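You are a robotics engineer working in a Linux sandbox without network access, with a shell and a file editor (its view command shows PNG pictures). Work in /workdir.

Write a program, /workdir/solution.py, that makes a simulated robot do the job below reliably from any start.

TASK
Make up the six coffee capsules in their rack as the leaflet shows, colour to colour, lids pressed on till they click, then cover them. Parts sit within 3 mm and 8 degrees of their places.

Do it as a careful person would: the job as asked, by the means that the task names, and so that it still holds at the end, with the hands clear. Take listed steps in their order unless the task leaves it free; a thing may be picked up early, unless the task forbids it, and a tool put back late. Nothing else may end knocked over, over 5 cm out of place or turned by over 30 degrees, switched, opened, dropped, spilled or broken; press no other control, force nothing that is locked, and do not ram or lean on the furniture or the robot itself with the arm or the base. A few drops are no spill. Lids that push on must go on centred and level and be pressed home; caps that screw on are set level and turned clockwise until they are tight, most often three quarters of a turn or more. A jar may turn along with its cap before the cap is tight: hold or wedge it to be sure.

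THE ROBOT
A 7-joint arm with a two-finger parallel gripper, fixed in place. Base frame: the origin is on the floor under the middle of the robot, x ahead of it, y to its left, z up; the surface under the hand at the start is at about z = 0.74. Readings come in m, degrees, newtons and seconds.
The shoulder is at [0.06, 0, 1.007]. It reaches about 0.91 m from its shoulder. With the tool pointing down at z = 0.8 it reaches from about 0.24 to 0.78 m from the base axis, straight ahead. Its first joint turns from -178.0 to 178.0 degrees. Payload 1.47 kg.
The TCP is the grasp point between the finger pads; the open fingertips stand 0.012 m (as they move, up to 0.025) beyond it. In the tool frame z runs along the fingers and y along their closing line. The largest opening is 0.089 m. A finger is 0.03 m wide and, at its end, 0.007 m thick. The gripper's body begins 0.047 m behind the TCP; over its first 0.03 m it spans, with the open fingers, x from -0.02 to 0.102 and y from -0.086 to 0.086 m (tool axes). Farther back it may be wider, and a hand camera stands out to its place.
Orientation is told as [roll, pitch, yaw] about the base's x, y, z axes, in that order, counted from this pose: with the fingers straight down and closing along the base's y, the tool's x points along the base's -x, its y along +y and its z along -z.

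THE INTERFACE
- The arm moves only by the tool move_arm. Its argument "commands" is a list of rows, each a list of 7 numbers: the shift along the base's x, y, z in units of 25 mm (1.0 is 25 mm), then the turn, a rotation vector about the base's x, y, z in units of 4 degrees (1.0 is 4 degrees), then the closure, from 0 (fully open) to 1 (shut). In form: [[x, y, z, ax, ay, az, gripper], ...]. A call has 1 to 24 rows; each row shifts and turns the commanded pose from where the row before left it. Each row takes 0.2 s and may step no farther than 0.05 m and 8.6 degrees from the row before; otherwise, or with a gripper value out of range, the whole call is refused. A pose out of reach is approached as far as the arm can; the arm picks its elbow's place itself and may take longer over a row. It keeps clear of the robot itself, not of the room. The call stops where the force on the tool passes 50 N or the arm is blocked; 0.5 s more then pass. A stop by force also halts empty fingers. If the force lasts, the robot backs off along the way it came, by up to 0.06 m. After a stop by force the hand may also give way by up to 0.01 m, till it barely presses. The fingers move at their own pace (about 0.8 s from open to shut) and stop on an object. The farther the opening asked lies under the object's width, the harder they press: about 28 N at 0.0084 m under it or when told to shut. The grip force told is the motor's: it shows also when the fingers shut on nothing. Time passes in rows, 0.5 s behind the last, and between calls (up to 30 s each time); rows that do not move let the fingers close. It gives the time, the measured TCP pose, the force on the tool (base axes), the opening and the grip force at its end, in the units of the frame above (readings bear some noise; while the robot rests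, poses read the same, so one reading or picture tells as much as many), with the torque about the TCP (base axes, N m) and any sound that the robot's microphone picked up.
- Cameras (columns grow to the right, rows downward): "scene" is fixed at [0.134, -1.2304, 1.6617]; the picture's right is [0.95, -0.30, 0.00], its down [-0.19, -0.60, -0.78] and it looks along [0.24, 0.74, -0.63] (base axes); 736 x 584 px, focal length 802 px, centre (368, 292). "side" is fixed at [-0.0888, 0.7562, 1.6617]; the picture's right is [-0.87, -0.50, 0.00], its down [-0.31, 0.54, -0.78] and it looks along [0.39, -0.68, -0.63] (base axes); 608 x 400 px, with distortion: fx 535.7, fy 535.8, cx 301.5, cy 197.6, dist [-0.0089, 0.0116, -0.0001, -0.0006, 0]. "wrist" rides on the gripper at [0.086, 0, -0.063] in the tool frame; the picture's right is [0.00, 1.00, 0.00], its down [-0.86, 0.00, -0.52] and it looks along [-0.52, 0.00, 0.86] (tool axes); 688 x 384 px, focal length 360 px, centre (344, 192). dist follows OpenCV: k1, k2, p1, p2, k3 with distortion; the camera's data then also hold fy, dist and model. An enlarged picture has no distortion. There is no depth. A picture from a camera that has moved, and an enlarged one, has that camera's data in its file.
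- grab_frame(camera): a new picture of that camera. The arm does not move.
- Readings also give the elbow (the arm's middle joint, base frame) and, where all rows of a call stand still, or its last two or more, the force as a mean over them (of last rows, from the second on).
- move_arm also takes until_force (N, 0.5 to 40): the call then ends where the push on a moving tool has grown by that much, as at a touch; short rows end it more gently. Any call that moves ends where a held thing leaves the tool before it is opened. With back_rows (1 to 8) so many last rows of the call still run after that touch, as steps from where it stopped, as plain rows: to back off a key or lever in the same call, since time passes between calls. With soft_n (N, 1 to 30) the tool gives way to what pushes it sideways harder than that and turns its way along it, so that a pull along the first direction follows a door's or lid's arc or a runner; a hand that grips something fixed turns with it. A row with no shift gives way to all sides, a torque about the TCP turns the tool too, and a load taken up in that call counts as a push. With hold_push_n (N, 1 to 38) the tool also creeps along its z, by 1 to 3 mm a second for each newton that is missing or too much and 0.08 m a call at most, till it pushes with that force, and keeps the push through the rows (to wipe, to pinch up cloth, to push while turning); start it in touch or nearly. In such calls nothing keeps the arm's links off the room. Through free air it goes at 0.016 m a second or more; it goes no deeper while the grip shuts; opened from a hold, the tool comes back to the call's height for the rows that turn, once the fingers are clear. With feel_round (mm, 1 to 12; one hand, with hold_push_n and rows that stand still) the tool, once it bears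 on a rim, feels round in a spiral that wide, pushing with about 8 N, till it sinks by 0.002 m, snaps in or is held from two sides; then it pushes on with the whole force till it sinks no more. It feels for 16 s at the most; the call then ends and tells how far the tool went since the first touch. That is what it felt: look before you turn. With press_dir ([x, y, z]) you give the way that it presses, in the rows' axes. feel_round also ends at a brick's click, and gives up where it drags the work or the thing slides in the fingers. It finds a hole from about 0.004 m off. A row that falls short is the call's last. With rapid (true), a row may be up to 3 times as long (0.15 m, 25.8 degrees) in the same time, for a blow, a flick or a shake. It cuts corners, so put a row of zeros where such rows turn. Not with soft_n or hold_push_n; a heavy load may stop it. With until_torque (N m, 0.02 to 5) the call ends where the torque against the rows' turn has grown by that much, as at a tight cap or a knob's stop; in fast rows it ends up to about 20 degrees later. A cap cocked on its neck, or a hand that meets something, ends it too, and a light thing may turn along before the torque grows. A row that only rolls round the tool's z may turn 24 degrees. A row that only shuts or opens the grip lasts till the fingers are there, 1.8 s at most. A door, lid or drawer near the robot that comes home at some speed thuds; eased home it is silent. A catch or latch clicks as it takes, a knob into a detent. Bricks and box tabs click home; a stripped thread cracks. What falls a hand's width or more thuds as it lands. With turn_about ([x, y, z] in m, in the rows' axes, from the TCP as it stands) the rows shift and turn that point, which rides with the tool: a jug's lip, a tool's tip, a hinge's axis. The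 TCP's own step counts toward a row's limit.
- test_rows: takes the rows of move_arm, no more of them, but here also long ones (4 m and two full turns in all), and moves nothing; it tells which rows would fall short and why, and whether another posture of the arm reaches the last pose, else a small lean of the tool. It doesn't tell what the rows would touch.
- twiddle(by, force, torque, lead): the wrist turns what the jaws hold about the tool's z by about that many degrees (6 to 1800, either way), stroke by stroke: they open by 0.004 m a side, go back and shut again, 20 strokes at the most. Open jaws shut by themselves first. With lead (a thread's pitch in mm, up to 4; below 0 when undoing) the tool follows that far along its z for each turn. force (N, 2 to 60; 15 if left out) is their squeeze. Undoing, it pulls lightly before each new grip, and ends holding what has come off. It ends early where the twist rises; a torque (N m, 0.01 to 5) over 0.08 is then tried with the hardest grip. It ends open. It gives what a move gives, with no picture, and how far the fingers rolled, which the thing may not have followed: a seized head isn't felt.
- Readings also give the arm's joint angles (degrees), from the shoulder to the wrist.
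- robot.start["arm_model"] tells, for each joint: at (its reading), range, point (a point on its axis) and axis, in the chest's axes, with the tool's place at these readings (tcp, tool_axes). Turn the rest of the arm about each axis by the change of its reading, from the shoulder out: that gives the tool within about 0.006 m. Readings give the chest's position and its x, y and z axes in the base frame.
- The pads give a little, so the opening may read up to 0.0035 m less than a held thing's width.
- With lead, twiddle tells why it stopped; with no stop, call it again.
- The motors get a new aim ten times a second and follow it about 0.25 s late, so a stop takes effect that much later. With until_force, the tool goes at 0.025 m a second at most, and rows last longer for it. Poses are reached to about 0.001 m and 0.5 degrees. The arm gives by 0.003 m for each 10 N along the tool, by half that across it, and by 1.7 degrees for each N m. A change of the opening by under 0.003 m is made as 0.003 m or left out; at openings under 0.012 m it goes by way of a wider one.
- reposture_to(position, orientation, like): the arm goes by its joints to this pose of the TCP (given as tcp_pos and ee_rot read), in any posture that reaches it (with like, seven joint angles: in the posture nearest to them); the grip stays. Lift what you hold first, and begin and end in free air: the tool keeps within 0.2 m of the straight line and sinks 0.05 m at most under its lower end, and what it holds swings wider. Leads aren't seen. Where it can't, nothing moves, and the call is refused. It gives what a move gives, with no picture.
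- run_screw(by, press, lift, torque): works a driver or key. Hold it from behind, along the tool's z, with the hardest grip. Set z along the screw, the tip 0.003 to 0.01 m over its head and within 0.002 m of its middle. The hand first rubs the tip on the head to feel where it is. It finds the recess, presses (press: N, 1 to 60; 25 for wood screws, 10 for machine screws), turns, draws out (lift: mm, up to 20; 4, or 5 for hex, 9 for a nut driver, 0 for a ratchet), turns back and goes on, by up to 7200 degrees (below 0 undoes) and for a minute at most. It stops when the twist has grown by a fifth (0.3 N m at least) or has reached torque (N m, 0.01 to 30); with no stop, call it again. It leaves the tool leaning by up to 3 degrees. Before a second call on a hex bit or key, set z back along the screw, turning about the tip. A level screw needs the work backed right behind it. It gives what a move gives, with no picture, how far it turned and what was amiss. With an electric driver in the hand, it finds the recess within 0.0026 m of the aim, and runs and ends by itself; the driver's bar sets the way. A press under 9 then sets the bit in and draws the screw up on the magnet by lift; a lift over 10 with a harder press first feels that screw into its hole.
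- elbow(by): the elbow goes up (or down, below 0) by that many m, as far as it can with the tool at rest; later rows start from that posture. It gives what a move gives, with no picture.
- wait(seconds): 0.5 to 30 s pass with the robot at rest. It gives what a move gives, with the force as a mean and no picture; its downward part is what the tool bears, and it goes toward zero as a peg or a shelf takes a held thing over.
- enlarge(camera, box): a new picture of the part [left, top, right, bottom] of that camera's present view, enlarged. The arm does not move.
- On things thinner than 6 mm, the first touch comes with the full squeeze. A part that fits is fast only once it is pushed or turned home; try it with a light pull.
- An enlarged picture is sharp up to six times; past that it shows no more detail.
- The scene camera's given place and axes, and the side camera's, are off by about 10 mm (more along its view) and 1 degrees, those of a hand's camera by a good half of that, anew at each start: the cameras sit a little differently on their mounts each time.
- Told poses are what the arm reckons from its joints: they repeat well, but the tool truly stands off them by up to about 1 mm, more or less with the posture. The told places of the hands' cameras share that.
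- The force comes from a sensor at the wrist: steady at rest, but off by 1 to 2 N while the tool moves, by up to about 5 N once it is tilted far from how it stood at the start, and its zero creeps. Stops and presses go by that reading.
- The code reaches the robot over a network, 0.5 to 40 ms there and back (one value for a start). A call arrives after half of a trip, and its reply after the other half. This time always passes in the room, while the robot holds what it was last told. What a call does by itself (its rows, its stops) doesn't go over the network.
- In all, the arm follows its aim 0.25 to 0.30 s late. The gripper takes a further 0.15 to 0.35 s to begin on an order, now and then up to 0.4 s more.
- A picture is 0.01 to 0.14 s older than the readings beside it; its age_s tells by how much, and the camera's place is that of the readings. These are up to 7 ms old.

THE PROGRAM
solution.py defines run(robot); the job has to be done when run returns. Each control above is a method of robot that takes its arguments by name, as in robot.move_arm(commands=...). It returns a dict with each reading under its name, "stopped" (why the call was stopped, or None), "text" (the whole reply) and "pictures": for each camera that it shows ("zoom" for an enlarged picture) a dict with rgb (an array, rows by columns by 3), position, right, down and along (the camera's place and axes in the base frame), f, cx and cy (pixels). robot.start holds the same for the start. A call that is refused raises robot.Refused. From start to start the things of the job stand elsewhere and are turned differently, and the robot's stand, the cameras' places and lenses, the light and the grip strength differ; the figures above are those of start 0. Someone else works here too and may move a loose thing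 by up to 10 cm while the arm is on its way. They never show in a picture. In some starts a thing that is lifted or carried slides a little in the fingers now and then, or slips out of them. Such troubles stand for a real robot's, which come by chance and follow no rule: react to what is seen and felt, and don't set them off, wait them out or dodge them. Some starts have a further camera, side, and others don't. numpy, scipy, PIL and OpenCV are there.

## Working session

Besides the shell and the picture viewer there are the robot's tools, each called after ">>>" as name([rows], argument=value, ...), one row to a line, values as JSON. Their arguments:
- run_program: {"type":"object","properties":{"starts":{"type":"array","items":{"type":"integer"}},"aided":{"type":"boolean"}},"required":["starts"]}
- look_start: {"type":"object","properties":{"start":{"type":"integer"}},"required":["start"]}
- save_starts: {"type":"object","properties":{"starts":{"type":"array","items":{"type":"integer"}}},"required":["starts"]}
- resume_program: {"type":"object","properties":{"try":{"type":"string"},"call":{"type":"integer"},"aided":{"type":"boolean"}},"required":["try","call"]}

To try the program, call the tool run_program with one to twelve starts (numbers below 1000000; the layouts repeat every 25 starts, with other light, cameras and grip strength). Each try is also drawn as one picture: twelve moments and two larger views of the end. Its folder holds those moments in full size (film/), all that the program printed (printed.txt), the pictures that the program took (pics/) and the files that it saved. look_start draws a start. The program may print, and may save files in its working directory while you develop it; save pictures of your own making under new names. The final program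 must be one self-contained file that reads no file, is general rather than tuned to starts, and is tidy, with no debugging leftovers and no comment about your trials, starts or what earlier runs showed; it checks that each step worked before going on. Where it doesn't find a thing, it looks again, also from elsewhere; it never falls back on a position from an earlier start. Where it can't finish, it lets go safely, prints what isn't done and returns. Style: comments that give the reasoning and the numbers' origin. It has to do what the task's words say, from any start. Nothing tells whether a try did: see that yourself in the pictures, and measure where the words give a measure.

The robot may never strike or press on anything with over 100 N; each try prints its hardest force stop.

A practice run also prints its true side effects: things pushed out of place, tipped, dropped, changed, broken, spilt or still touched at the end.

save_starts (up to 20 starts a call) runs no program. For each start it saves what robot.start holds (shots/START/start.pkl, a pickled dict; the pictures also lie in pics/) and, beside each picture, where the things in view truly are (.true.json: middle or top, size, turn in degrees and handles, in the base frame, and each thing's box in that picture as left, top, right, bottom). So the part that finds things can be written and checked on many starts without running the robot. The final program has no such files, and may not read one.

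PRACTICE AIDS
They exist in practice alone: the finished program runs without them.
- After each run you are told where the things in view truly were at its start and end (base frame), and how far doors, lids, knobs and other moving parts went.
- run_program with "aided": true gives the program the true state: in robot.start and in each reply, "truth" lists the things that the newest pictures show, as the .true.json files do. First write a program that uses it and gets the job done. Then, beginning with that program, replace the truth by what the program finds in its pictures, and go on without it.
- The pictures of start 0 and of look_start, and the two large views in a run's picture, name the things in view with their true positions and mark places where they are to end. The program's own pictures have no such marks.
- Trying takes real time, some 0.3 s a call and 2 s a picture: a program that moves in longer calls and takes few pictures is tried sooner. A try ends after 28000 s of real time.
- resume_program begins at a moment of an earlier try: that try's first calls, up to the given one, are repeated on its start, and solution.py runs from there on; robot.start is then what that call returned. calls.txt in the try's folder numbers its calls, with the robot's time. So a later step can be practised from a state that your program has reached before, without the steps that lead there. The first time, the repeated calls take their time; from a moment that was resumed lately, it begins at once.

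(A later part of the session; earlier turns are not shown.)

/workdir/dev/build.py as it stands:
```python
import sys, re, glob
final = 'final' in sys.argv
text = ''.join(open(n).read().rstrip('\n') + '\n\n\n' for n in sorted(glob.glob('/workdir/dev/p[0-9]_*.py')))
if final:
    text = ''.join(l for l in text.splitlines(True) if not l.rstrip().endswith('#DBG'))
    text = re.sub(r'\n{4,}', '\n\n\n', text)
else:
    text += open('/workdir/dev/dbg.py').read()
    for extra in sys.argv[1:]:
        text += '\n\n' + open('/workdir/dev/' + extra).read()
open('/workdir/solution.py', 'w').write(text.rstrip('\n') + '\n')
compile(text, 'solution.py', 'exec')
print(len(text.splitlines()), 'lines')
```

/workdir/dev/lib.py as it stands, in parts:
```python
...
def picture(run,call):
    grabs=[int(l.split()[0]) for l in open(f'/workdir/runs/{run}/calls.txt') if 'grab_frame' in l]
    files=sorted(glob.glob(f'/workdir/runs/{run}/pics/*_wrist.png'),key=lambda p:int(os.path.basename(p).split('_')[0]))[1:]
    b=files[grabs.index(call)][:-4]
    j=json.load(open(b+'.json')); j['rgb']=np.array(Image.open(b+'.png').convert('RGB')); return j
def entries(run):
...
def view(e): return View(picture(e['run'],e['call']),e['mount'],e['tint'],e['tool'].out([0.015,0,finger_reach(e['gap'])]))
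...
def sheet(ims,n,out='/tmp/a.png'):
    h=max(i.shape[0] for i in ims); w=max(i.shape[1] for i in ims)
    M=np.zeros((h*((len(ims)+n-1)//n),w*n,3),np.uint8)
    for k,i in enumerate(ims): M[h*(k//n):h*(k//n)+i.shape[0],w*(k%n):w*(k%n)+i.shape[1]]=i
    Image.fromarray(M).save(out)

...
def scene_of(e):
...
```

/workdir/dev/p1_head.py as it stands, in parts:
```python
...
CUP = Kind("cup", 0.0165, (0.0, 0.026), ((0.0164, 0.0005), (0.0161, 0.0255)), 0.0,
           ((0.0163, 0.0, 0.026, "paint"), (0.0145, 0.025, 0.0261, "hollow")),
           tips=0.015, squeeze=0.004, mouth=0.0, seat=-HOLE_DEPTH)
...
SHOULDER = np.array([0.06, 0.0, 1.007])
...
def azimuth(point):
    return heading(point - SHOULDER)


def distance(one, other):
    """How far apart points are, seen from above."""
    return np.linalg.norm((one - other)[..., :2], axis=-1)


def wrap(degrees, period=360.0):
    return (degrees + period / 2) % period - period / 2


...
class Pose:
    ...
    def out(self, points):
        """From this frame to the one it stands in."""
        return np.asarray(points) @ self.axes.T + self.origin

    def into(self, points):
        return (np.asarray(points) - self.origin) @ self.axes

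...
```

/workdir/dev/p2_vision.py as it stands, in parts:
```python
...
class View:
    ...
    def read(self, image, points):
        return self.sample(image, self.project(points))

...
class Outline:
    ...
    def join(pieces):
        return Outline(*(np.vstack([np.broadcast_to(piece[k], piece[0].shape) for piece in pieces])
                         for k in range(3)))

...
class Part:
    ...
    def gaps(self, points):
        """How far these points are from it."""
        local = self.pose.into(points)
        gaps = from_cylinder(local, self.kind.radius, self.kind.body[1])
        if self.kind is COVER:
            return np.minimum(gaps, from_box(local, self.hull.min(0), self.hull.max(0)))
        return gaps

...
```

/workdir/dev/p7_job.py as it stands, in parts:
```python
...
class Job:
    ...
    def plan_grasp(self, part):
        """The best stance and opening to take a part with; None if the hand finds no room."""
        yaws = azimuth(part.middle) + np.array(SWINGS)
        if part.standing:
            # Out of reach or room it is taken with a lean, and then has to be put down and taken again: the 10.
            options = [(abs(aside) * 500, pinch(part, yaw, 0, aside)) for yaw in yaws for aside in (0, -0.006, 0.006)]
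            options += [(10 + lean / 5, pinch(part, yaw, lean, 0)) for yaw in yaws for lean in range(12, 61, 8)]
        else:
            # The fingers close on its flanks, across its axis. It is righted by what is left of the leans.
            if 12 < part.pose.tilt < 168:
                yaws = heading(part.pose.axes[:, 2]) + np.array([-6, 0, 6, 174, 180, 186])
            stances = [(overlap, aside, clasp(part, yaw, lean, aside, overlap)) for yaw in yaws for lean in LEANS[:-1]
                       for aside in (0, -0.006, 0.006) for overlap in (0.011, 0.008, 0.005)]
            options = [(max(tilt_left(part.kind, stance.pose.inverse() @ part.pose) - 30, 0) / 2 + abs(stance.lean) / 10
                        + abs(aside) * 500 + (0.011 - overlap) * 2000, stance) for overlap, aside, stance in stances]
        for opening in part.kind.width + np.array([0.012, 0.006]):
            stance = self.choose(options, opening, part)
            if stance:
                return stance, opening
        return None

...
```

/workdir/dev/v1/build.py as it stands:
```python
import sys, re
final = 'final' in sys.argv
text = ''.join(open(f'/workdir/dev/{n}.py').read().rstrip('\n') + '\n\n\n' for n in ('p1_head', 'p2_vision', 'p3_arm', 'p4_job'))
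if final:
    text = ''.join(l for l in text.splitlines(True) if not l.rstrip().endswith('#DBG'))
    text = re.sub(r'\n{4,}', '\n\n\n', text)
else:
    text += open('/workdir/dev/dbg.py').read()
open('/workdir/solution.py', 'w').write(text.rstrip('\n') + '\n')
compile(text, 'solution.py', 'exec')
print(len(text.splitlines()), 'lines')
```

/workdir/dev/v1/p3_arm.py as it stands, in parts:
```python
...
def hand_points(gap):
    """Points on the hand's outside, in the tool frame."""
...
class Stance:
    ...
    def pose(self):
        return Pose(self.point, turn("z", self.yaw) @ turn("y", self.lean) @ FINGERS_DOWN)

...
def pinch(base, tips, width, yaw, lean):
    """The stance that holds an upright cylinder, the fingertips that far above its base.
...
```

View /workdir/runs/015_start0/film.png

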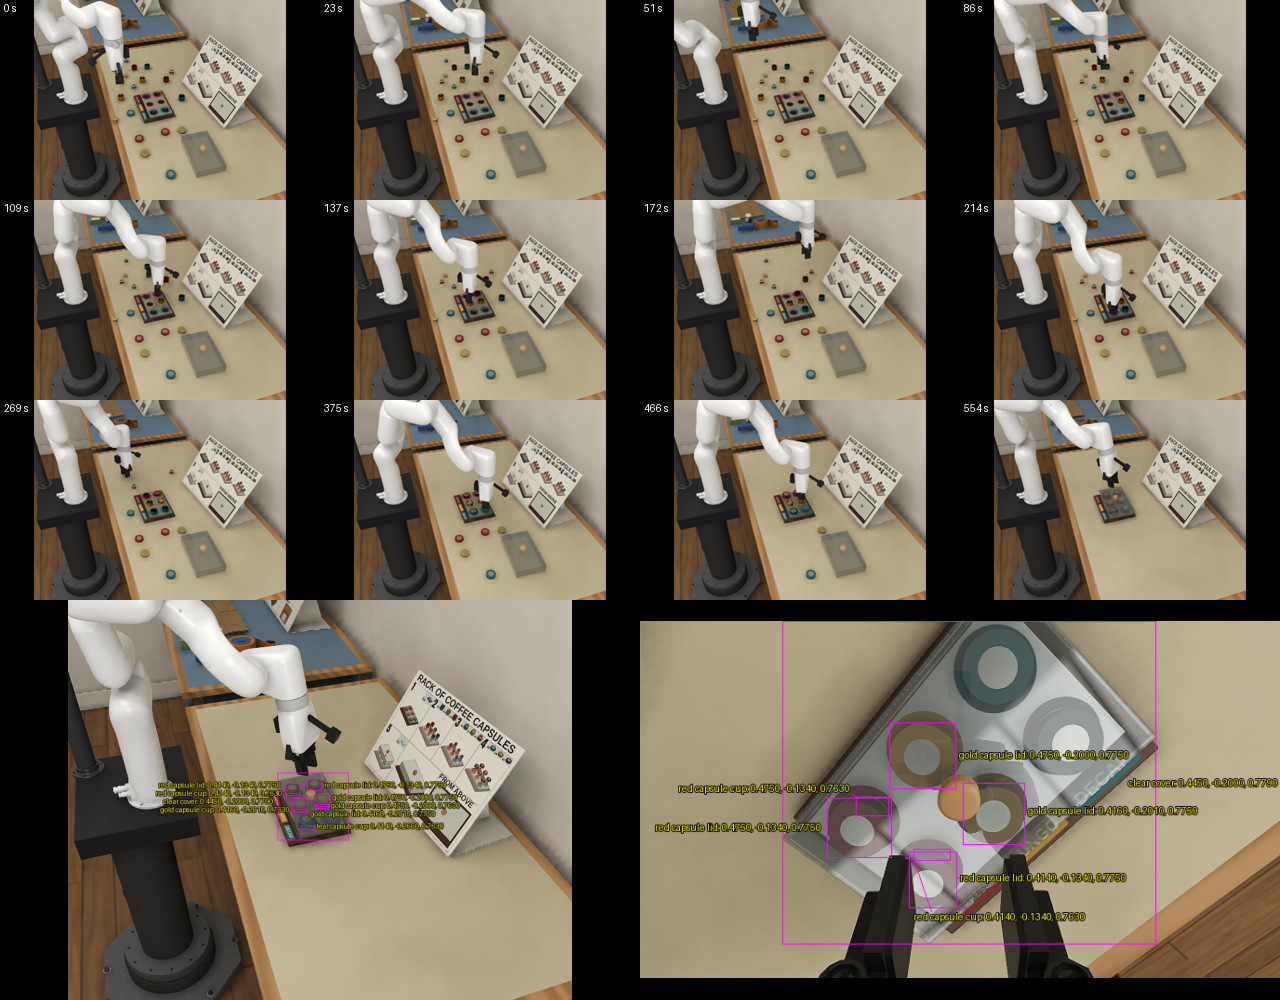

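>>> run_program(starts=[1,2,3,4,5,6], aided=true)

```text
start 1: the program ran to its end; ended at 535 s after 422 calls; force stops 0; side effects: none; picture: runs/016_start1/film.png
truly, at the start (base frame, m): red capsule cup middle [0.36, 0.279, 0.753], turned 36.0 degrees; red coffee pad middle [0.462, 0.367, 0.749], turned 4.0 degrees; red capsule cup middle [0.565, 0.23, 0.753], turned 74.0 degrees; red coffee pad middle [0.274, -0.027, 0.749], turned 11.0 degrees; gold capsule cup middle [0.423, 0.155, 0.753], turned 134.0 degrees; gold coffee pad middle [0.326, 0.426, 0.749], turned 52.0 degrees; gold capsule cup middle [0.321, 0.196, 0.753], turned 31.0 degrees; gold coffee pad middle [0.527, 0.175, 0.749], turned -168.0 degrees; teal capsule cup middle [0.514, 0.369, 0.753], turned -106.0 degrees; teal coffee pad middle [0.294, 0.077, 0.749], turned 153.0 degrees; teal capsule cup middle [0.249, 0.22, 0.753], turned 59.0 degrees; teal coffee pad middle [0.565, -0.036, 0.749], turned 67.0 degrees; clear cover middle [0.537, -0.283, 0.769], turned 179.0 degrees; red capsule lid middle [0.394, -0.451, 0.745], turned 83.0 degrees; red capsule lid middle [0.305, -0.113, 0.745], turned -89.0 degrees; gold capsule lid middle [0.375, -0.311, 0.745], turned 89.0 degrees
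truly, at the end (base frame, m): red capsule cup middle [0.475, 0.016, 0.763], turned -6.0 degrees; red coffee pad middle [0.415, 0.016, 0.763], turned -30.0 degrees; red capsule cup middle [0.415, 0.016, 0.763], turned 50.0 degrees; red coffee pad middle [0.475, 0.015, 0.763], turned 27.0 degrees; gold capsule cup middle [0.416, -0.05, 0.763], turned 102.0 degrees; gold coffee pad middle [0.417, -0.05, 0.763], turned -18.0 degrees; gold capsule cup middle [0.476, -0.049, 0.763], turned -11.0 degrees; gold coffee pad middle [0.476, -0.05, 0.763], turned 163.0 degrees; teal capsule cup middle [0.416, -0.116, 0.763], turned -164.0 degrees; teal coffee pad middle [0.476, -0.116, 0.763], turned 124.0 degrees; teal capsule cup middle [0.475, -0.115, 0.763], turned -3.0 degrees; teal coffee pad middle [0.417, -0.117, 0.763], turned 56.0 degrees; clear cover middle [0.445, -0.051, 0.779], turned -90.0 degrees; red capsule lid middle [0.415, 0.016, 0.775], turned 139.0 degrees; red capsule lid middle [0.475, 0.016, 0.775], turned -63.0 degrees; gold capsule lid middle [0.476, -0.049, 0.775], turned 118.0 degrees
Done.

start 2: the program ran to its end; ended at 550 s after 443 calls; force stops 0; side effects: none; picture: runs/016_start2/film.png
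truly, at the start (base frame, m): red capsule cup middle [0.319, -0.065, 0.753], turned -180.0 degrees; red coffee pad middle [0.303, 0.218, 0.749], turned 61.0 degrees; red capsule cup middle [0.506, 0.156, 0.753], turned 82.0 degrees; red coffee pad middle [0.672, 0.203, 0.749], turned 9.0 degrees; gold capsule cup middle [0.453, 0.038, 0.753], turned 166.0 degrees; gold coffee pad middle [0.474, -0.357, 0.749], turned -16.0 degrees; gold capsule cup middle [0.487, 0.22, 0.753], turned 5.0 degrees; gold coffee pad middle [0.582, 0.15, 0.749], turned 97.0 degrees; teal capsule cup middle [0.553, 0.057, 0.753], turned -69.0 degrees; teal coffee pad middle [0.376, 0.0, 0.749], turned -125.0 degrees; teal capsule cup middle [0.509, -0.011, 0.753], turned 98.0 degrees; teal coffee pad middle [0.37, -0.179, 0.749], turned -139.0 degrees; clear cover middle [0.7, -0.476, 0.769], turned 76.0 degrees; red capsule lid middle [0.354, -0.545, 0.745], turned 161.0 degrees; red capsule lid middle [0.349, -0.398, 0.745], turned -133.0 degrees; gold capsule lid middle [0.399, -0.634, 0.745], turned 93.0 degrees
truly, at the end (base frame, m): red capsule cup middle [0.526, -0.135, 0.763], turned 179.0 degrees; red coffee pad middle [0.526, -0.134, 0.763], turned 2.0 degrees; red capsule cup middle [0.466, -0.135, 0.763], turned 44.0 degrees; red coffee pad middle [0.466, -0.134, 0.763], turned -30.0 degrees; gold capsule cup middle [0.526, -0.201, 0.763], turned 138.0 degrees; gold coffee pad middle [0.466, -0.201, 0.763], turned -1.0 degrees; gold capsule cup middle [0.466, -0.201, 0.763], turned -48.0 degrees; gold coffee pad middle [0.526, -0.201, 0.763], turned 55.0 degrees; teal capsule cup middle [0.465, -0.267, 0.763], turned -108.0 degrees; teal coffee pad middle [0.466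, -0.267, 0.763], turned -156.0 degrees; teal capsule cup middle [0.525, -0.266, 0.763], turned 70.0 degrees; teal coffee pad middle [0.525, -0.266, 0.763], turned -153.0 degrees; clear cover middle [0.494, -0.201, 0.779], turned 90.0 degrees; red capsule lid middle [0.466, -0.135, 0.775], turned -156.0 degrees; red capsule lid middle [0.526, -0.135, 0.775], turned -95.0 degrees; gold capsule lid middle [0.466, -0.201, 0.775], turned 129.0 degrees
Setback: the arm stopped on its way (stopped in row 18: the held thing left the tool; the commanded pose is now the measured one).
Done.

start 3: the program ran to its end; ended at 607 s after 462 calls; force stops 0; side effects: none; picture: runs/016_start3/film.png
truly, at the start (base frame, m): red capsule cup middle [0.562, 0.318, 0.753], turned -134.0 degrees; red coffee pad middle [0.354, 0.283, 0.749], turned 160.0 degrees; red capsule cup middle [0.412, -0.03, 0.753], turned 23.0 degrees; red coffee pad middle [0.596, -0.147, 0.749], turned 32.0 degrees; gold capsule cup middle [0.357, 0.03, 0.753], turned -14.0 degrees; gold coffee pad middle [0.458, 0.314, 0.749], turned -147.0 degrees; gold capsule cup middle [0.475, 0.204, 0.753], turned -136.0 degrees; gold coffee pad middle [0.648, 0.236, 0.749], turned 112.0 degrees; teal capsule cup middle [0.655, 0.41, 0.753], turned 163.0 degrees; teal coffee pad middle [0.459, 0.401, 0.749], turned 147.0 degrees; teal capsule cup middle [0.407, 0.31, 0.753], turned -10.0 degrees; teal coffee pad middle [0.381, 0.138, 0.749], turned 152.0 degrees; clear cover middle [0.753, -0.283, 0.769], turned 125.0 degrees; red capsule lid middle [0.534, -0.17, 0.745], turned -144.0 degrees; red capsule lid middle [0.415, -0.105, 0.745], turned -81.0 degrees; gold capsule lid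 middle [0.437, -0.171, 0.745], turned -117.0 degrees
truly, at the end (base frame, m): red capsule cup middle [0.515, 0.066, 0.763], turned -157.0 degrees; red coffee pad middle [0.576, 0.066, 0.763], turned 125.0 degrees; red capsule cup middle [0.575, 0.066, 0.763], turned 30.0 degrees; red coffee pad middle [0.515, 0.066, 0.763], turned 59.0 degrees; gold capsule cup middle [0.576, 0.001, 0.763], turned -14.0 degrees; gold coffee pad middle [0.577, 0.001, 0.763], turned 166.0 degrees; gold capsule cup middle [0.516, 0.0, 0.763], turned -163.0 degrees; gold coffee pad middle [0.516, 0.001, 0.763], turned 56.0 degrees; teal capsule cup middle [0.516, -0.066, 0.763], turned 124.0 degrees; teal coffee pad middle [0.515, -0.067, 0.763], turned 98.0 degrees; teal capsule cup middle [0.575, -0.065, 0.763], turned -28.0 degrees; teal coffee pad middle [0.575, -0.065, 0.763], turned 117.0 degrees; clear cover middle [0.545, 0.0, 0.779], turned 90.0 degrees; red capsule lid middle [0.515, 0.066, 0.775], turned -116.0 degrees; red capsule lid middle [0.575, 0.066, 0.775], turned -57.0 degrees; gold capsule lid middle [0.576, 0.001, 0.775], turned -93.0 degrees
Setback: the arm stopped on its way (stopped in row 19: the held thing left the tool; the commanded pose is now the measured one).
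Done.

start 4: the program ran to its end; ended at 816 s after 635 calls; force stops 0; side effects: none; picture: runs/016_start4/film.png
truly, at the start (base frame, m): red capsule cup middle [0.138, 0.628, 0.753], turned 31.0 degrees; red coffee pad middle [0.495, 0.677, 0.749], turned -121.0 degrees; red capsule cup middle [0.435, 0.545, 0.753], turned 123.0 degrees; red coffee pad middle [0.356, 0.578, 0.749], turned -137.0 degrees; gold capsule cup middle [0.281, 0.426, 0.753], turned 115.0 degrees; gold coffee pad middle [0.255, 0.372, 0.749], turned -145.0 degrees; gold capsule cup middle [0.334, 0.696, 0.753], turned -113.0 degrees; gold coffee pad middle [0.541, 0.523, 0.749], turned -154.0 degrees; teal capsule cup middle [0.316, 0.326, 0.753], turned 95.0 degrees; teal coffee pad middle [0.202, 0.426, 0.749], turned -39.0 degrees; teal capsule cup middle [0.206, 0.61, 0.753], turned -53.0 degrees; teal coffee pad middle [0.247, 0.475, 0.749], turned 76.0 degrees; clear cover middle [0.812, 0.272, 0.769], turned -52.0 degrees; red capsule lid middle [0.64, 0.074, 0.745], turned -157.0 degrees; red capsule lid middle [0.484, 0.124, 0.745], turned -23.0 degrees; gold capsule lid middle [0.709, 0.141, 0.745], turned -87.0 degrees
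truly, at the end (base frame, m): red capsule cup middle [0.501, 0.453, 0.763], turned -99.0 degrees; red coffee pad middle [0.46, 0.411, 0.763], turned -132.0 degrees; red capsule cup middle [0.459, 0.411, 0.763], turned 114.0 degrees; red coffee pad middle [0.501, 0.452, 0.763], turned -152.0 degrees; gold capsule cup middle [0.548, 0.406, 0.763], turned 98.0 degrees; gold coffee pad middle [0.548, 0.406, 0.763], turned -170.0 degrees; gold capsule cup middle [0.505, 0.364, 0.763], turned -147.0 degrees; gold coffee pad middle [0.505, 0.363, 0.763], turned -161.0 degrees; teal capsule cup middle [0.594, 0.36, 0.763], turned 78.0 degrees; teal coffee pad middle [0.593, 0.359, 0.763], turned -66.0 degrees; teal capsule cup middle [0.553, 0.318, 0.763], turned -99.0 degrees; teal coffee pad middle [0.553, 0.318, 0.763], turned 45.0 degrees; clear cover middle [0.526, 0.385, 0.779], turned -45.0 degrees; red capsule lid middle [0.459, 0.411, 0.775], turned -119.0 degrees; red capsule lid middle [0.501, 0.453, 0.775], turned 4.0 degrees; gold capsule lid middle [0.505, 0.364, 0.775], turned -60.0 degrees
Setback: the fingers missed the gold cup.
Setback: the red cup has left the fingers.
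Setback: the arm stopped on its way (stopped in row 6: the held thing left the tool; the commanded pose is now the measured one).
Setback: the arm stopped on its way (stopped in row 7: the held thing left the tool; the commanded pose is now the measured one).
Setback: the arm stopped on its way (stopped in row 4: the held thing left the tool; the commanded pose is now the measured one).
Setback: the arm stopped on its way (stopped in row 5: the held thing left the tool; the commanded pose is now the measured one).
Done.

start 5: the program ran to its end; ended at 625 s after 503 calls; force stops 0; side effects: none; picture: runs/016_start5/film.png
truly, at the start (base frame, m): red capsule cup middle [0.461, 0.46, 0.753], turned -146.0 degrees; red coffee pad middle [0.19, 0.725, 0.749], turned -129.0 degrees; red capsule cup middle [0.154, 0.505, 0.753], turned -76.0 degrees; red coffee pad middle [0.149, 0.681, 0.749], turned -111.0 degrees; gold capsule cup middle [0.164, 0.418, 0.753], turned 92.0 degrees; gold coffee pad middle [0.024, 0.545, 0.749], turned -32.0 degrees; gold capsule cup middle [0.178, 0.62, 0.753], turned 101.0 degrees; gold coffee pad middle [0.203, 0.473, 0.749], turned -175.0 degrees; teal capsule cup middle [0.247, 0.409, 0.753], turned -24.0 degrees; teal coffee pad middle [0.08, 0.493, 0.749], turned 8.0 degrees; teal capsule cup middle [0.051, 0.6, 0.753], turned 137.0 degrees; teal coffee pad middle [0.258, 0.523, 0.749], turned 54.0 degrees; clear cover middle [0.74, 0.095, 0.769], turned -108.0 degrees; red capsule lid middle [0.586, 0.287, 0.745], turned -72.0 degrees; red capsule lid middle [0.321, 0.228, 0.745], turned 22.0 degrees; gold capsule lid middle [0.447, 0.147, 0.745], turned 20.0 degrees
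truly, at the end (base frame, m): red capsule cup middle [0.353, 0.375, 0.763], turned -143.0 degrees; red coffee pad middle [0.352, 0.375, 0.763], turned -162.0 degrees; red capsule cup middle [0.395, 0.417, 0.763], turned 148.0 degrees; red coffee pad middle [0.395, 0.417, 0.763], turned -140.0 degrees; gold capsule cup middle [0.442, 0.372, 0.763], turned 59.0 degrees; gold coffee pad middle [0.399, 0.328, 0.763], turned -80.0 degrees; gold capsule cup middle [0.4, 0.328, 0.763], turned 31.0 degrees; gold coffee pad middle [0.442, 0.372, 0.763], turned 154.0 degrees; teal capsule cup middle [0.488, 0.325, 0.763], turned -54.0 degrees; teal coffee pad middle [0.487, 0.325, 0.763], turned -43.0 degrees; teal capsule cup middle [0.447, 0.283, 0.763], turned 81.0 degrees; teal coffee pad middle [0.447, 0.283, 0.763], turned 25.0 degrees; clear cover middle [0.421, 0.35, 0.779], turned -45.0 degrees; red capsule lid middle [0.353, 0.375, 0.775], turned -49.0 degrees; red capsule lid middle [0.395, 0.417, 0.775], turned 32.0 degrees; gold capsule lid middle [0.442, 0.372, 0.775], turned 44.0 degrees
Setback: the arm stopped on its way (stopped in row 12: the held thing left the tool; the commanded pose is now the measured one).
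Setback: the fingers missed the gold cup.
Setback: the arm stopped on its way (stopped in row 9: the held thing left the tool; the commanded pose is now the measured one).
Done.

start 6: the program ran to its end; ended at 243 s after 181 calls; force stops 0; side effects: none; picture: runs/016_start6/film.png
truly, at the start (base frame, m): red capsule cup middle [0.224, 0.351, 0.753], turned -98.0 degrees; red coffee pad middle [0.352, 0.509, 0.749], turned 33.0 degrees; red capsule cup middle [0.302, 0.568, 0.753], turned -15.0 degrees; red coffee pad middle [0.106, 0.466, 0.749], turned -171.0 degrees; gold capsule cup middle [0.35, 0.8, 0.753], turned 33.0 degrees; gold coffee pad middle [0.263, 0.466, 0.749], turned -19.0 degrees; gold capsule cup middle [0.08, 0.716, 0.753], turned -103.0 degrees; gold coffee pad middle [0.256, 0.402, 0.749], turned -51.0 degrees; teal capsule cup middle [0.321, 0.249, 0.753], turned 10.0 degrees; teal coffee pad middle [0.115, 0.597, 0.749], turned 156.0 degrees; teal capsule cup middle [0.279, 0.667, 0.753], turned 74.0 degrees; teal coffee pad middle [0.252, 0.726, 0.749], turned 132.0 degrees; clear cover middle [0.616, 0.25, 0.769], turned -137.0 degrees; red capsule lid middle [0.412, 0.233, 0.745], turned 14.0 degrees; red capsule lid middle [0.773, 0.15, 0.745], turned -37.0 degrees; gold capsule lid middle [0.492, 0.121, 0.745], turned 125.0 degrees
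truly, at the end (base frame, m): red capsule cup middle [0.431, 0.453, 0.763], turned -113.0 degrees; red coffee pad middle [0.352, 0.509, 0.749], turned 33.0 degrees; red capsule cup middle [0.389, 0.411, 0.763], turned -31.0 degrees; red coffee pad middle [0.106, 0.466, 0.749], turned -171.0 degrees; gold capsule cup middle [0.364, 0.789, 0.753], turned 23.0 degrees; gold coffee pad middle [0.263, 0.466, 0.749], turned -19.0 degrees; gold capsule cup middle [0.477, 0.407, 0.763], turned -148.0 degrees; gold coffee pad middle [0.256, 0.402, 0.749], turned -51.0 degrees; teal capsule cup middle [0.525, 0.36, 0.763], turned 4.0 degrees; teal coffee pad middle [0.115, 0.597, 0.749], turned 156.0 degrees; teal capsule cup middle [0.482, 0.318, 0.763], turned 39.0 degrees; teal coffee pad middle [0.252, 0.726, 0.749], turned 132.0 degrees; clear cover middle [0.616, 0.25, 0.769], turned -137.0 degrees; red capsule lid middle [0.412, 0.233, 0.745], turned 14.0 degrees; red capsule lid middle [0.773, 0.15, 0.745], turned -37.0 degrees; gold capsule lid middle [0.492, 0.121, 0.745], turned 125.0 degrees
Setback: the arm stopped on its way (stopped in row 4: the held thing left the tool; the commanded pose is now the measured one).
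Setback: the hand finds no room at the gold cup.
Setback: the hand finds no room at the gold cup.
Setback: the hand finds no room at the gold cup.
Setback: the hand finds no room at the gold cup.
Setback: the hand finds no room at the gold cup.
Setback: the hand finds no room at the gold cup.
Setback: the hand finds no room at the gold cup.
Setback: the hand finds no room at the gold cup.
Setback: the hand finds no room at the gold cup.
Not done: gold cup, teal pad, gold pad, red pad, teal pad, gold pad, red pad, teal lid, gold lid, red lid, teal lid, gold lid, red lid, cover
```

```bash
cd /workdir/runs/016_start6 && grep -n "survey\|cal " dev.txt | cut -c1-150; tail -62 dev.txt | cut -c1-170 | head -45; cd ../016_start4; grep -B7 -A3 "TROUBLE" dev.txt | cut -c1-170
```

```text
4:[30] cal (8, np.float64(0.15386315960226726)) top 0.7613 rack [0.4559 0.3851 0.7613] 45.06 mount [  6.1  -1.2  -9.2 -10.    1.3  -0.6] tint [173.28 
5:[45] survey leaflet 0.73 19 teal lid 0.79, teal lid 0.86, gold lid 0.84, cover 0.89, teal cup 0.51, red lid 0.87, red lid 0.84, red cup 0.57, gold l
[137] load 0.48 shift [0.  0.  0.2] yaw 0.0
[137] rack 0.76 [-0.2 -0.1  0. ] 0.07
[139] touch gold cup short 0.0 of 12.0
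[143] placed gold cup 0.76
[143] == take gold cup True
[143]    stance [70.526, 0.839, 0.768, 149.508, 52.0] cost 20.7 room 0.013
[146] saw gold cup (0.93, array([0.351 , 0.8002, 0.7521])) mouth 0.17
[146]    stance [70.508, 0.839, 0.768, 149.508, 52.0] cost 20.7 room 0.013
[150]    truth pick: off [0.1 0.1 0.9] tilt 0
[150] load 0.53 shift [-0.2 -0.   0. ] yaw 0.0
[151]    stance [75.998, 0.581, 0.767, 180.0, 51.6] cost 0.8 room 0.029
[151] track 10 room 0.041
[152] TROUBLE the arm stopped on its way (stopped in row 4: the held thing left the tool; the commanded pose is now the measured one) (tool in rack [128. 345.  74.])
[152] == search gold cup
[152]    stance [71.016, 0.736, 0.925, 180.0, 15.0] cost 1.5 room 0.093
[155] hints 0.95 [224. 349. -12.]
[155]    stance [68.782, 0.778, 0.836, 180.0, 30.0] cost 12.0 room 0.017
[158]    stance [68.782, 0.778, 0.836, 180.0, 30.0] cost 3.0 room 0.017
[159]    stance [73.013, 0.781, 0.815, 135.769, 45.0] cost 9.5 room 0.047
[162] stray gold cup 0.95 at [222. 349.  -9.] tilt 4 mouth 0.34 truth (array([-1.6, -0.2,  1.1]), 0)
[162] == take gold cup True
[162]    stance None cost inf room 0.047
[162]    stance None cost inf room 0.047
[162] TROUBLE the hand finds no room at the gold cup (tool in rack [137. 375.  53.])
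[163] == take gold cup True
[163]    stance None cost inf room 0.047
[163]    stance None cost inf room 0.047
[163] TROUBLE the hand finds no room at the gold cup (tool in rack [137. 375.  74.])
[166]    stance [44.205, 0.58, 0.981, 180.0, 0.0] cost 0.1 room 0.144
[169] rack 1.00 [-0.2 -0.1  0. ] -0.00
[169] == take gold cup True
[169]    stance None cost inf room 0.144
[169]    stance None cost inf room 0.144
[169] TROUBLE the hand finds no room at the gold cup (tool in rack [ 28.  -2. 220.])
[169] == take gold cup True
[169]    stance None cost inf room 0.144
[169]    stance None cost inf room 0.144
[169] TROUBLE the hand finds no room at the gold cup (tool in rack [ 28.  -2. 220.])
[169] == take gold cup True
[169]    stance None cost inf room 0.144
[169]    stance None cost inf room 0.144
[169] TROUBLE the hand finds no room at the gold cup (tool in rack [ 28.  -2. 220.])
[172]    stance [44.211, 0.579, 0.981, 180.0, 0.0] cost 1.4 room 0.144
[175] rack 1.00 [-0.2 -0.   0. ] -0.02
[175] == take gold cup True
[56] rack 0.73 [-0.4 -0.3  0. ] -0.02
[58] touch teal cup short 0.1 of 12.0
[62] placed teal cup 0.81
[62] == take gold cup True
[62]    stance [62.586, 0.48, 0.78, 180.0, 0.0] cost 0.0 room 0.012
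[65] saw gold cup (0.93, array([0.2816, 0.4267, 0.7529])) mouth 0.36
[65]    stance [62.549, 0.481, 0.78, 180.0, 0.0] cost 0.0 room 0.013
[70] TROUBLE the fingers missed the gold cup (tool in rack [-144.  204.   99.])
[70] == search gold cup
[70]    stance [62.549, 0.488, 0.923, 180.0, 0.0] cost 0.0 room 0.140
[73] == take gold cup True
--
[114]    truth pick: off [ 0.5 -0.2  0.1] tilt 0
[114] load 0.67 shift [ 0.2 -0.   0. ] yaw 0.0
[115]    stance [45.726, 0.633, 0.848, 179.994, -0.3] cost 0.0 room 0.051
[115] track 16 room 0.046
[117]    truth insert: off [-0.1  0.5 -0.2] tilt 0
[117] load 0.23 shift [0. 0. 0.] yaw 0.0
[117] rack 0.80 [ 0.2 -0.2  0. ] 0.03
[118] TROUBLE the red cup has left the fingers (tool in rack [30. 67. 51.])
[119] == search red cup
[119]    stance [45.756, 0.64, 0.93, 180.0, 0.0] cost 0.0 room 0.131
[122] hints 0.94 [25. 65. -4.]
--
[144]    stance [57.895, 0.581, 0.78, 180.0, 0.0] cost 0.0 room 0.043
[147] saw red cup (0.85, array([0.369 , 0.4915, 0.7529])) mouth 0.35
[147]    stance [57.843, 0.581, 0.78, 180.0, 0.0] cost 0.0 room 0.043
[151]    truth pick: off [-0.5 -0.1  0.1] tilt 0
[151] load 0.63 shift [-0.2  0.   0. ] yaw 0.0
[152]    stance [45.694, 0.632, 0.848, 180.002, -0.3] cost 0.0 room 0.052
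[152] track 6 room 0.046
[153] TROUBLE the arm stopped on its way (stopped in row 6: the held thing left the tool; the commanded pose is now the measured one) (tool in rack [30. 66. 87.])
[153] == search red cup
[153]    stance [45.713, 0.64, 0.93, 180.0, 0.0] cost 0.2 room 0.130
[156] hints 0.94 [23. 64. -6.]
--
[202]    stance [59.12, 0.527, 0.78, 200.0, 0.0] cost 0.4 room 0.036
[205] saw red cup (0.83, array([0.3302, 0.4523, 0.7529])) mouth 0.36
[205]    stance [59.146, 0.527, 0.78, 200.0, 0.0] cost 0.4 room 0.036
[209]    truth pick: off [ 0.3 -0.1  0.1] tilt 0
[209] load 0.48 shift [ 0.2 -0.   0. ] yaw 0.0
[210]    stance [45.694, 0.633, 0.848, 150.002, 0.0] cost 0.6 room 0.050
[210] track 7 room 0.046
[211] TROUBLE the arm stopped on its way (stopped in row 7: the held thing left the tool; the commanded pose is now the measured one) (tool in rack [-13. 152.  86.])
[214]    stance [39.466, 0.633, 0.982, 180.0, 0.0] cost 0.1 room 0.180
[217] rack 1.00 [-0.3  0.4  0. ] -0.01
[217] == search red cup
--
[302] placed gold pad 0.72
[302] == take teal pad True
[302]    stance [71.557, 0.449, 0.776, 180.0, 0.0] cost 0.0 room 0.033
[305] saw teal pad (0.9, array([0.2023, 0.4265, 0.7494])) mouth 0.08
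[305]    stance [71.552, 0.45, 0.776, 180.0, 0.0] cost 0.0 room 0.033
[309]    truth pick: off [0.6 0.1 0.6] tilt 0
[309] load 0.54 shift [ 0.2 -0.   0. ] yaw 0.0
[310] TROUBLE the arm stopped on its way (stopped in row 4: the held thing left the tool; the commanded pose is now the measured one) (tool in rack [-200.  260.   74.])
[310] == search teal pad
[310]    stance [71.521, 0.457, 0.93, 180.0, 0.0] cost 0.0 room 0.147
[313] == take teal pad True
--
[462] == take teal lid True
[462]    stance [33.365, 0.477, 0.766, 180.0, 0.0] cost 0.0 room 0.025
[465] saw teal lid (0.92, array([0.4586, 0.262 , 0.7449])) mouth 0.19
[465]    stance [33.321, 0.477, 0.766, 180.0, 0.0] cost 0.0 room 0.025
[469] load 0.74 shift [-0.1  0.   0. ] yaw 0.0
[470]    stance [33.91, 0.645, 0.834, 179.998, 0.0] cost 0.0 room 0.035
[470] track 16 room 0.032
[471] TROUBLE the arm stopped on its way (stopped in row 5: the held thing left the tool; the commanded pose is now the measured one) (tool in rack [-166. -141.   72.])
[471] == search teal lid
[471]    stance [20.471, 0.489, 0.93, 180.0, 0.0] cost 0.0 room 0.155
[474] == take teal lid True
```

View /workdir/runs/016_start6/film.png

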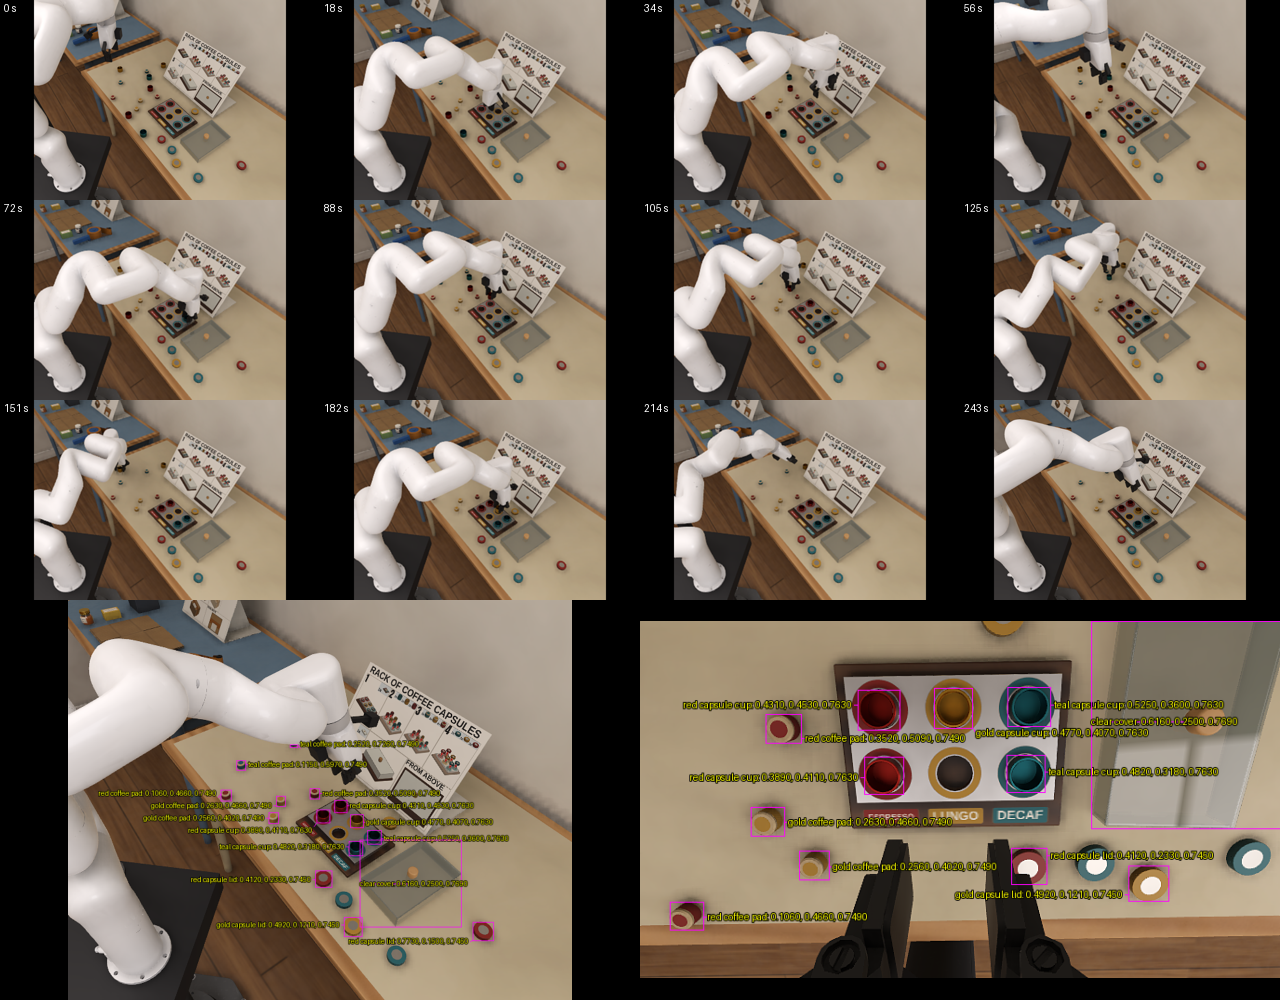

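```bash
cd /workdir/dev && cat > t_far.py <<'E'
exec(open('/workdir/dev/lib.py').read())
E=entries('016_start6'); e=E[-1]; sc=scene_of(e)
part=[p for p in sc.loose if p.kind is CUP][0]
print('leaflet in rack',sc.rack.into(sc.leaflet.origin).round(3),wrap(sc.leaflet.yaw-sc.rack.yaw),'cup in leaflet',sc.leaflet.into(part.middle).round(3),'r',distance(part.middle,SHOULDER),'shoulder in leaflet',sc.leaflet.into(SHOULDER).round(3))
shape=hand_points(0.039)
for lean in (28,36,44,52,60,68,76):
    row=[]
    for swing in range(110,200,10):
        s=pinch(part,azimuth(part.middle)+swing,lean,0)
        x,y,z=s.pose.into(SHOULDER); reach=np.hypot(np.hypot(x, y) - 0.076, z + 0.247)
        P=s.pose.out(shape); g=sc.gaps(P,part); k=g.argmin()
        row.append('%3.0f/%4.0f/%3.0f'%(reach*1e3,g[k]*1e3,(P[:,2].min()-sc.table)*1e3))
    print(lean,' '.join(row), shape[k].round(3))
ims=[np.asarray(view(x).picture['rgb']) for x in E if x['tag'] in('examine','search','looks_at') and x['call']<163][-4:]
sheet(ims,2)
E
python3 t_far.py
```

```text
leaflet in rack [ 0.16   0.076 -0.022] -0.2509620829495134 cup in leaflet [0.062 0.273 0.013] r 0.8462817198234635 shoulder in leaflet [-0.711 -0.071  0.268]
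28 738/  -0/  2 719/   7/  2 702/   3/  2 688/  -1/  2 676/  -8/  2 668/ -10/  2 663/ -10/  2 662/ -20/  2 663/ -23/  2 [-0.02  0.07 -0.05]
36 733/  12/  2 709/  16/  2 687/   7/  2 669/   1/  2 655/  -3/  2 645/  -9/  2 639/ -13/  2 637/ -16/  2 639/ -27/  2 [-0.02  0.07 -0.05]
44 729/  25/  2 701/  24/  2 675/  13/  2 654/   3/  2 638/  -2/  2 627/  -7/  2 621/ -13/  2 619/ -17/  2 621/ -27/  2 [-0.02  0.07 -0.05]
52 729/  26/  2 696/  22/  2 667/  18/  2 643/   7/  2 626/  -1/  2 615/  -7/  2 610/ -13/  2 608/ -18/  2 610/ -26/  2 [-0.02  0.07 -0.05]
60 731/  16/  2 694/   6/  2 662/   8/  2 636/  11/  2 618/  -0/  2 608/  -7/  2 605/ -14/  2 605/ -18/  2 605/ -27/  2 [-0.02  0.07 -0.05]
68 735/  15/  2 696/  -7/  2 661/   5/  2 633/  15/  2 614/   2/  2 604/  -8/  2 605/ -14/  2 610/ -19/  2 605/ -28/  2 [-0.02  0.07 -0.05]
76 741/   4/ -9 700/   8/ -9 663/  10/ -9 634/  13/ -9 613/   2/ -9 603/  -8/ -9 604/ -14/ -9 613/ -19/ -9 604/ -31/ -9 [-0.02  0.07 -0.05]
```

View /tmp/a.png

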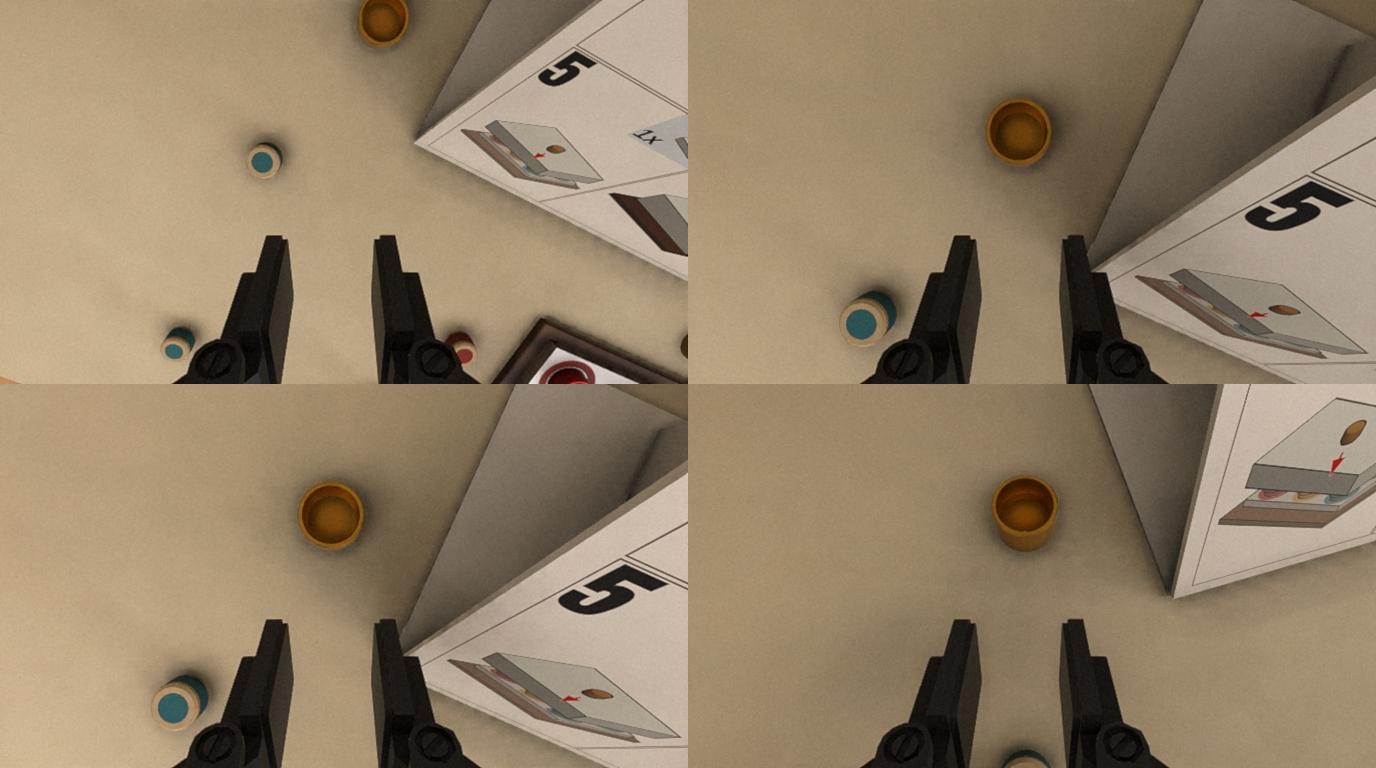

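```bash
cd /workdir/dev && python3 - <<'E'
s=open('p7_job.py').read()
s=s.replace('''            options += [(10 + lean / 5, pinch(part, yaw, lean, 0)) for yaw in yaws for lean in range(12, 61, 8)]
''','''            options += [(10 + lean / 5, pinch(part, yaw, lean, 0))
                        for yaw in np.arange(yaws[0], yaws[-1], 2.5) for lean in range(12, 61, 8)]
''')
open('p7_job.py','w').write(s)
E
python3 build.py
```

```text
1818 lines
```

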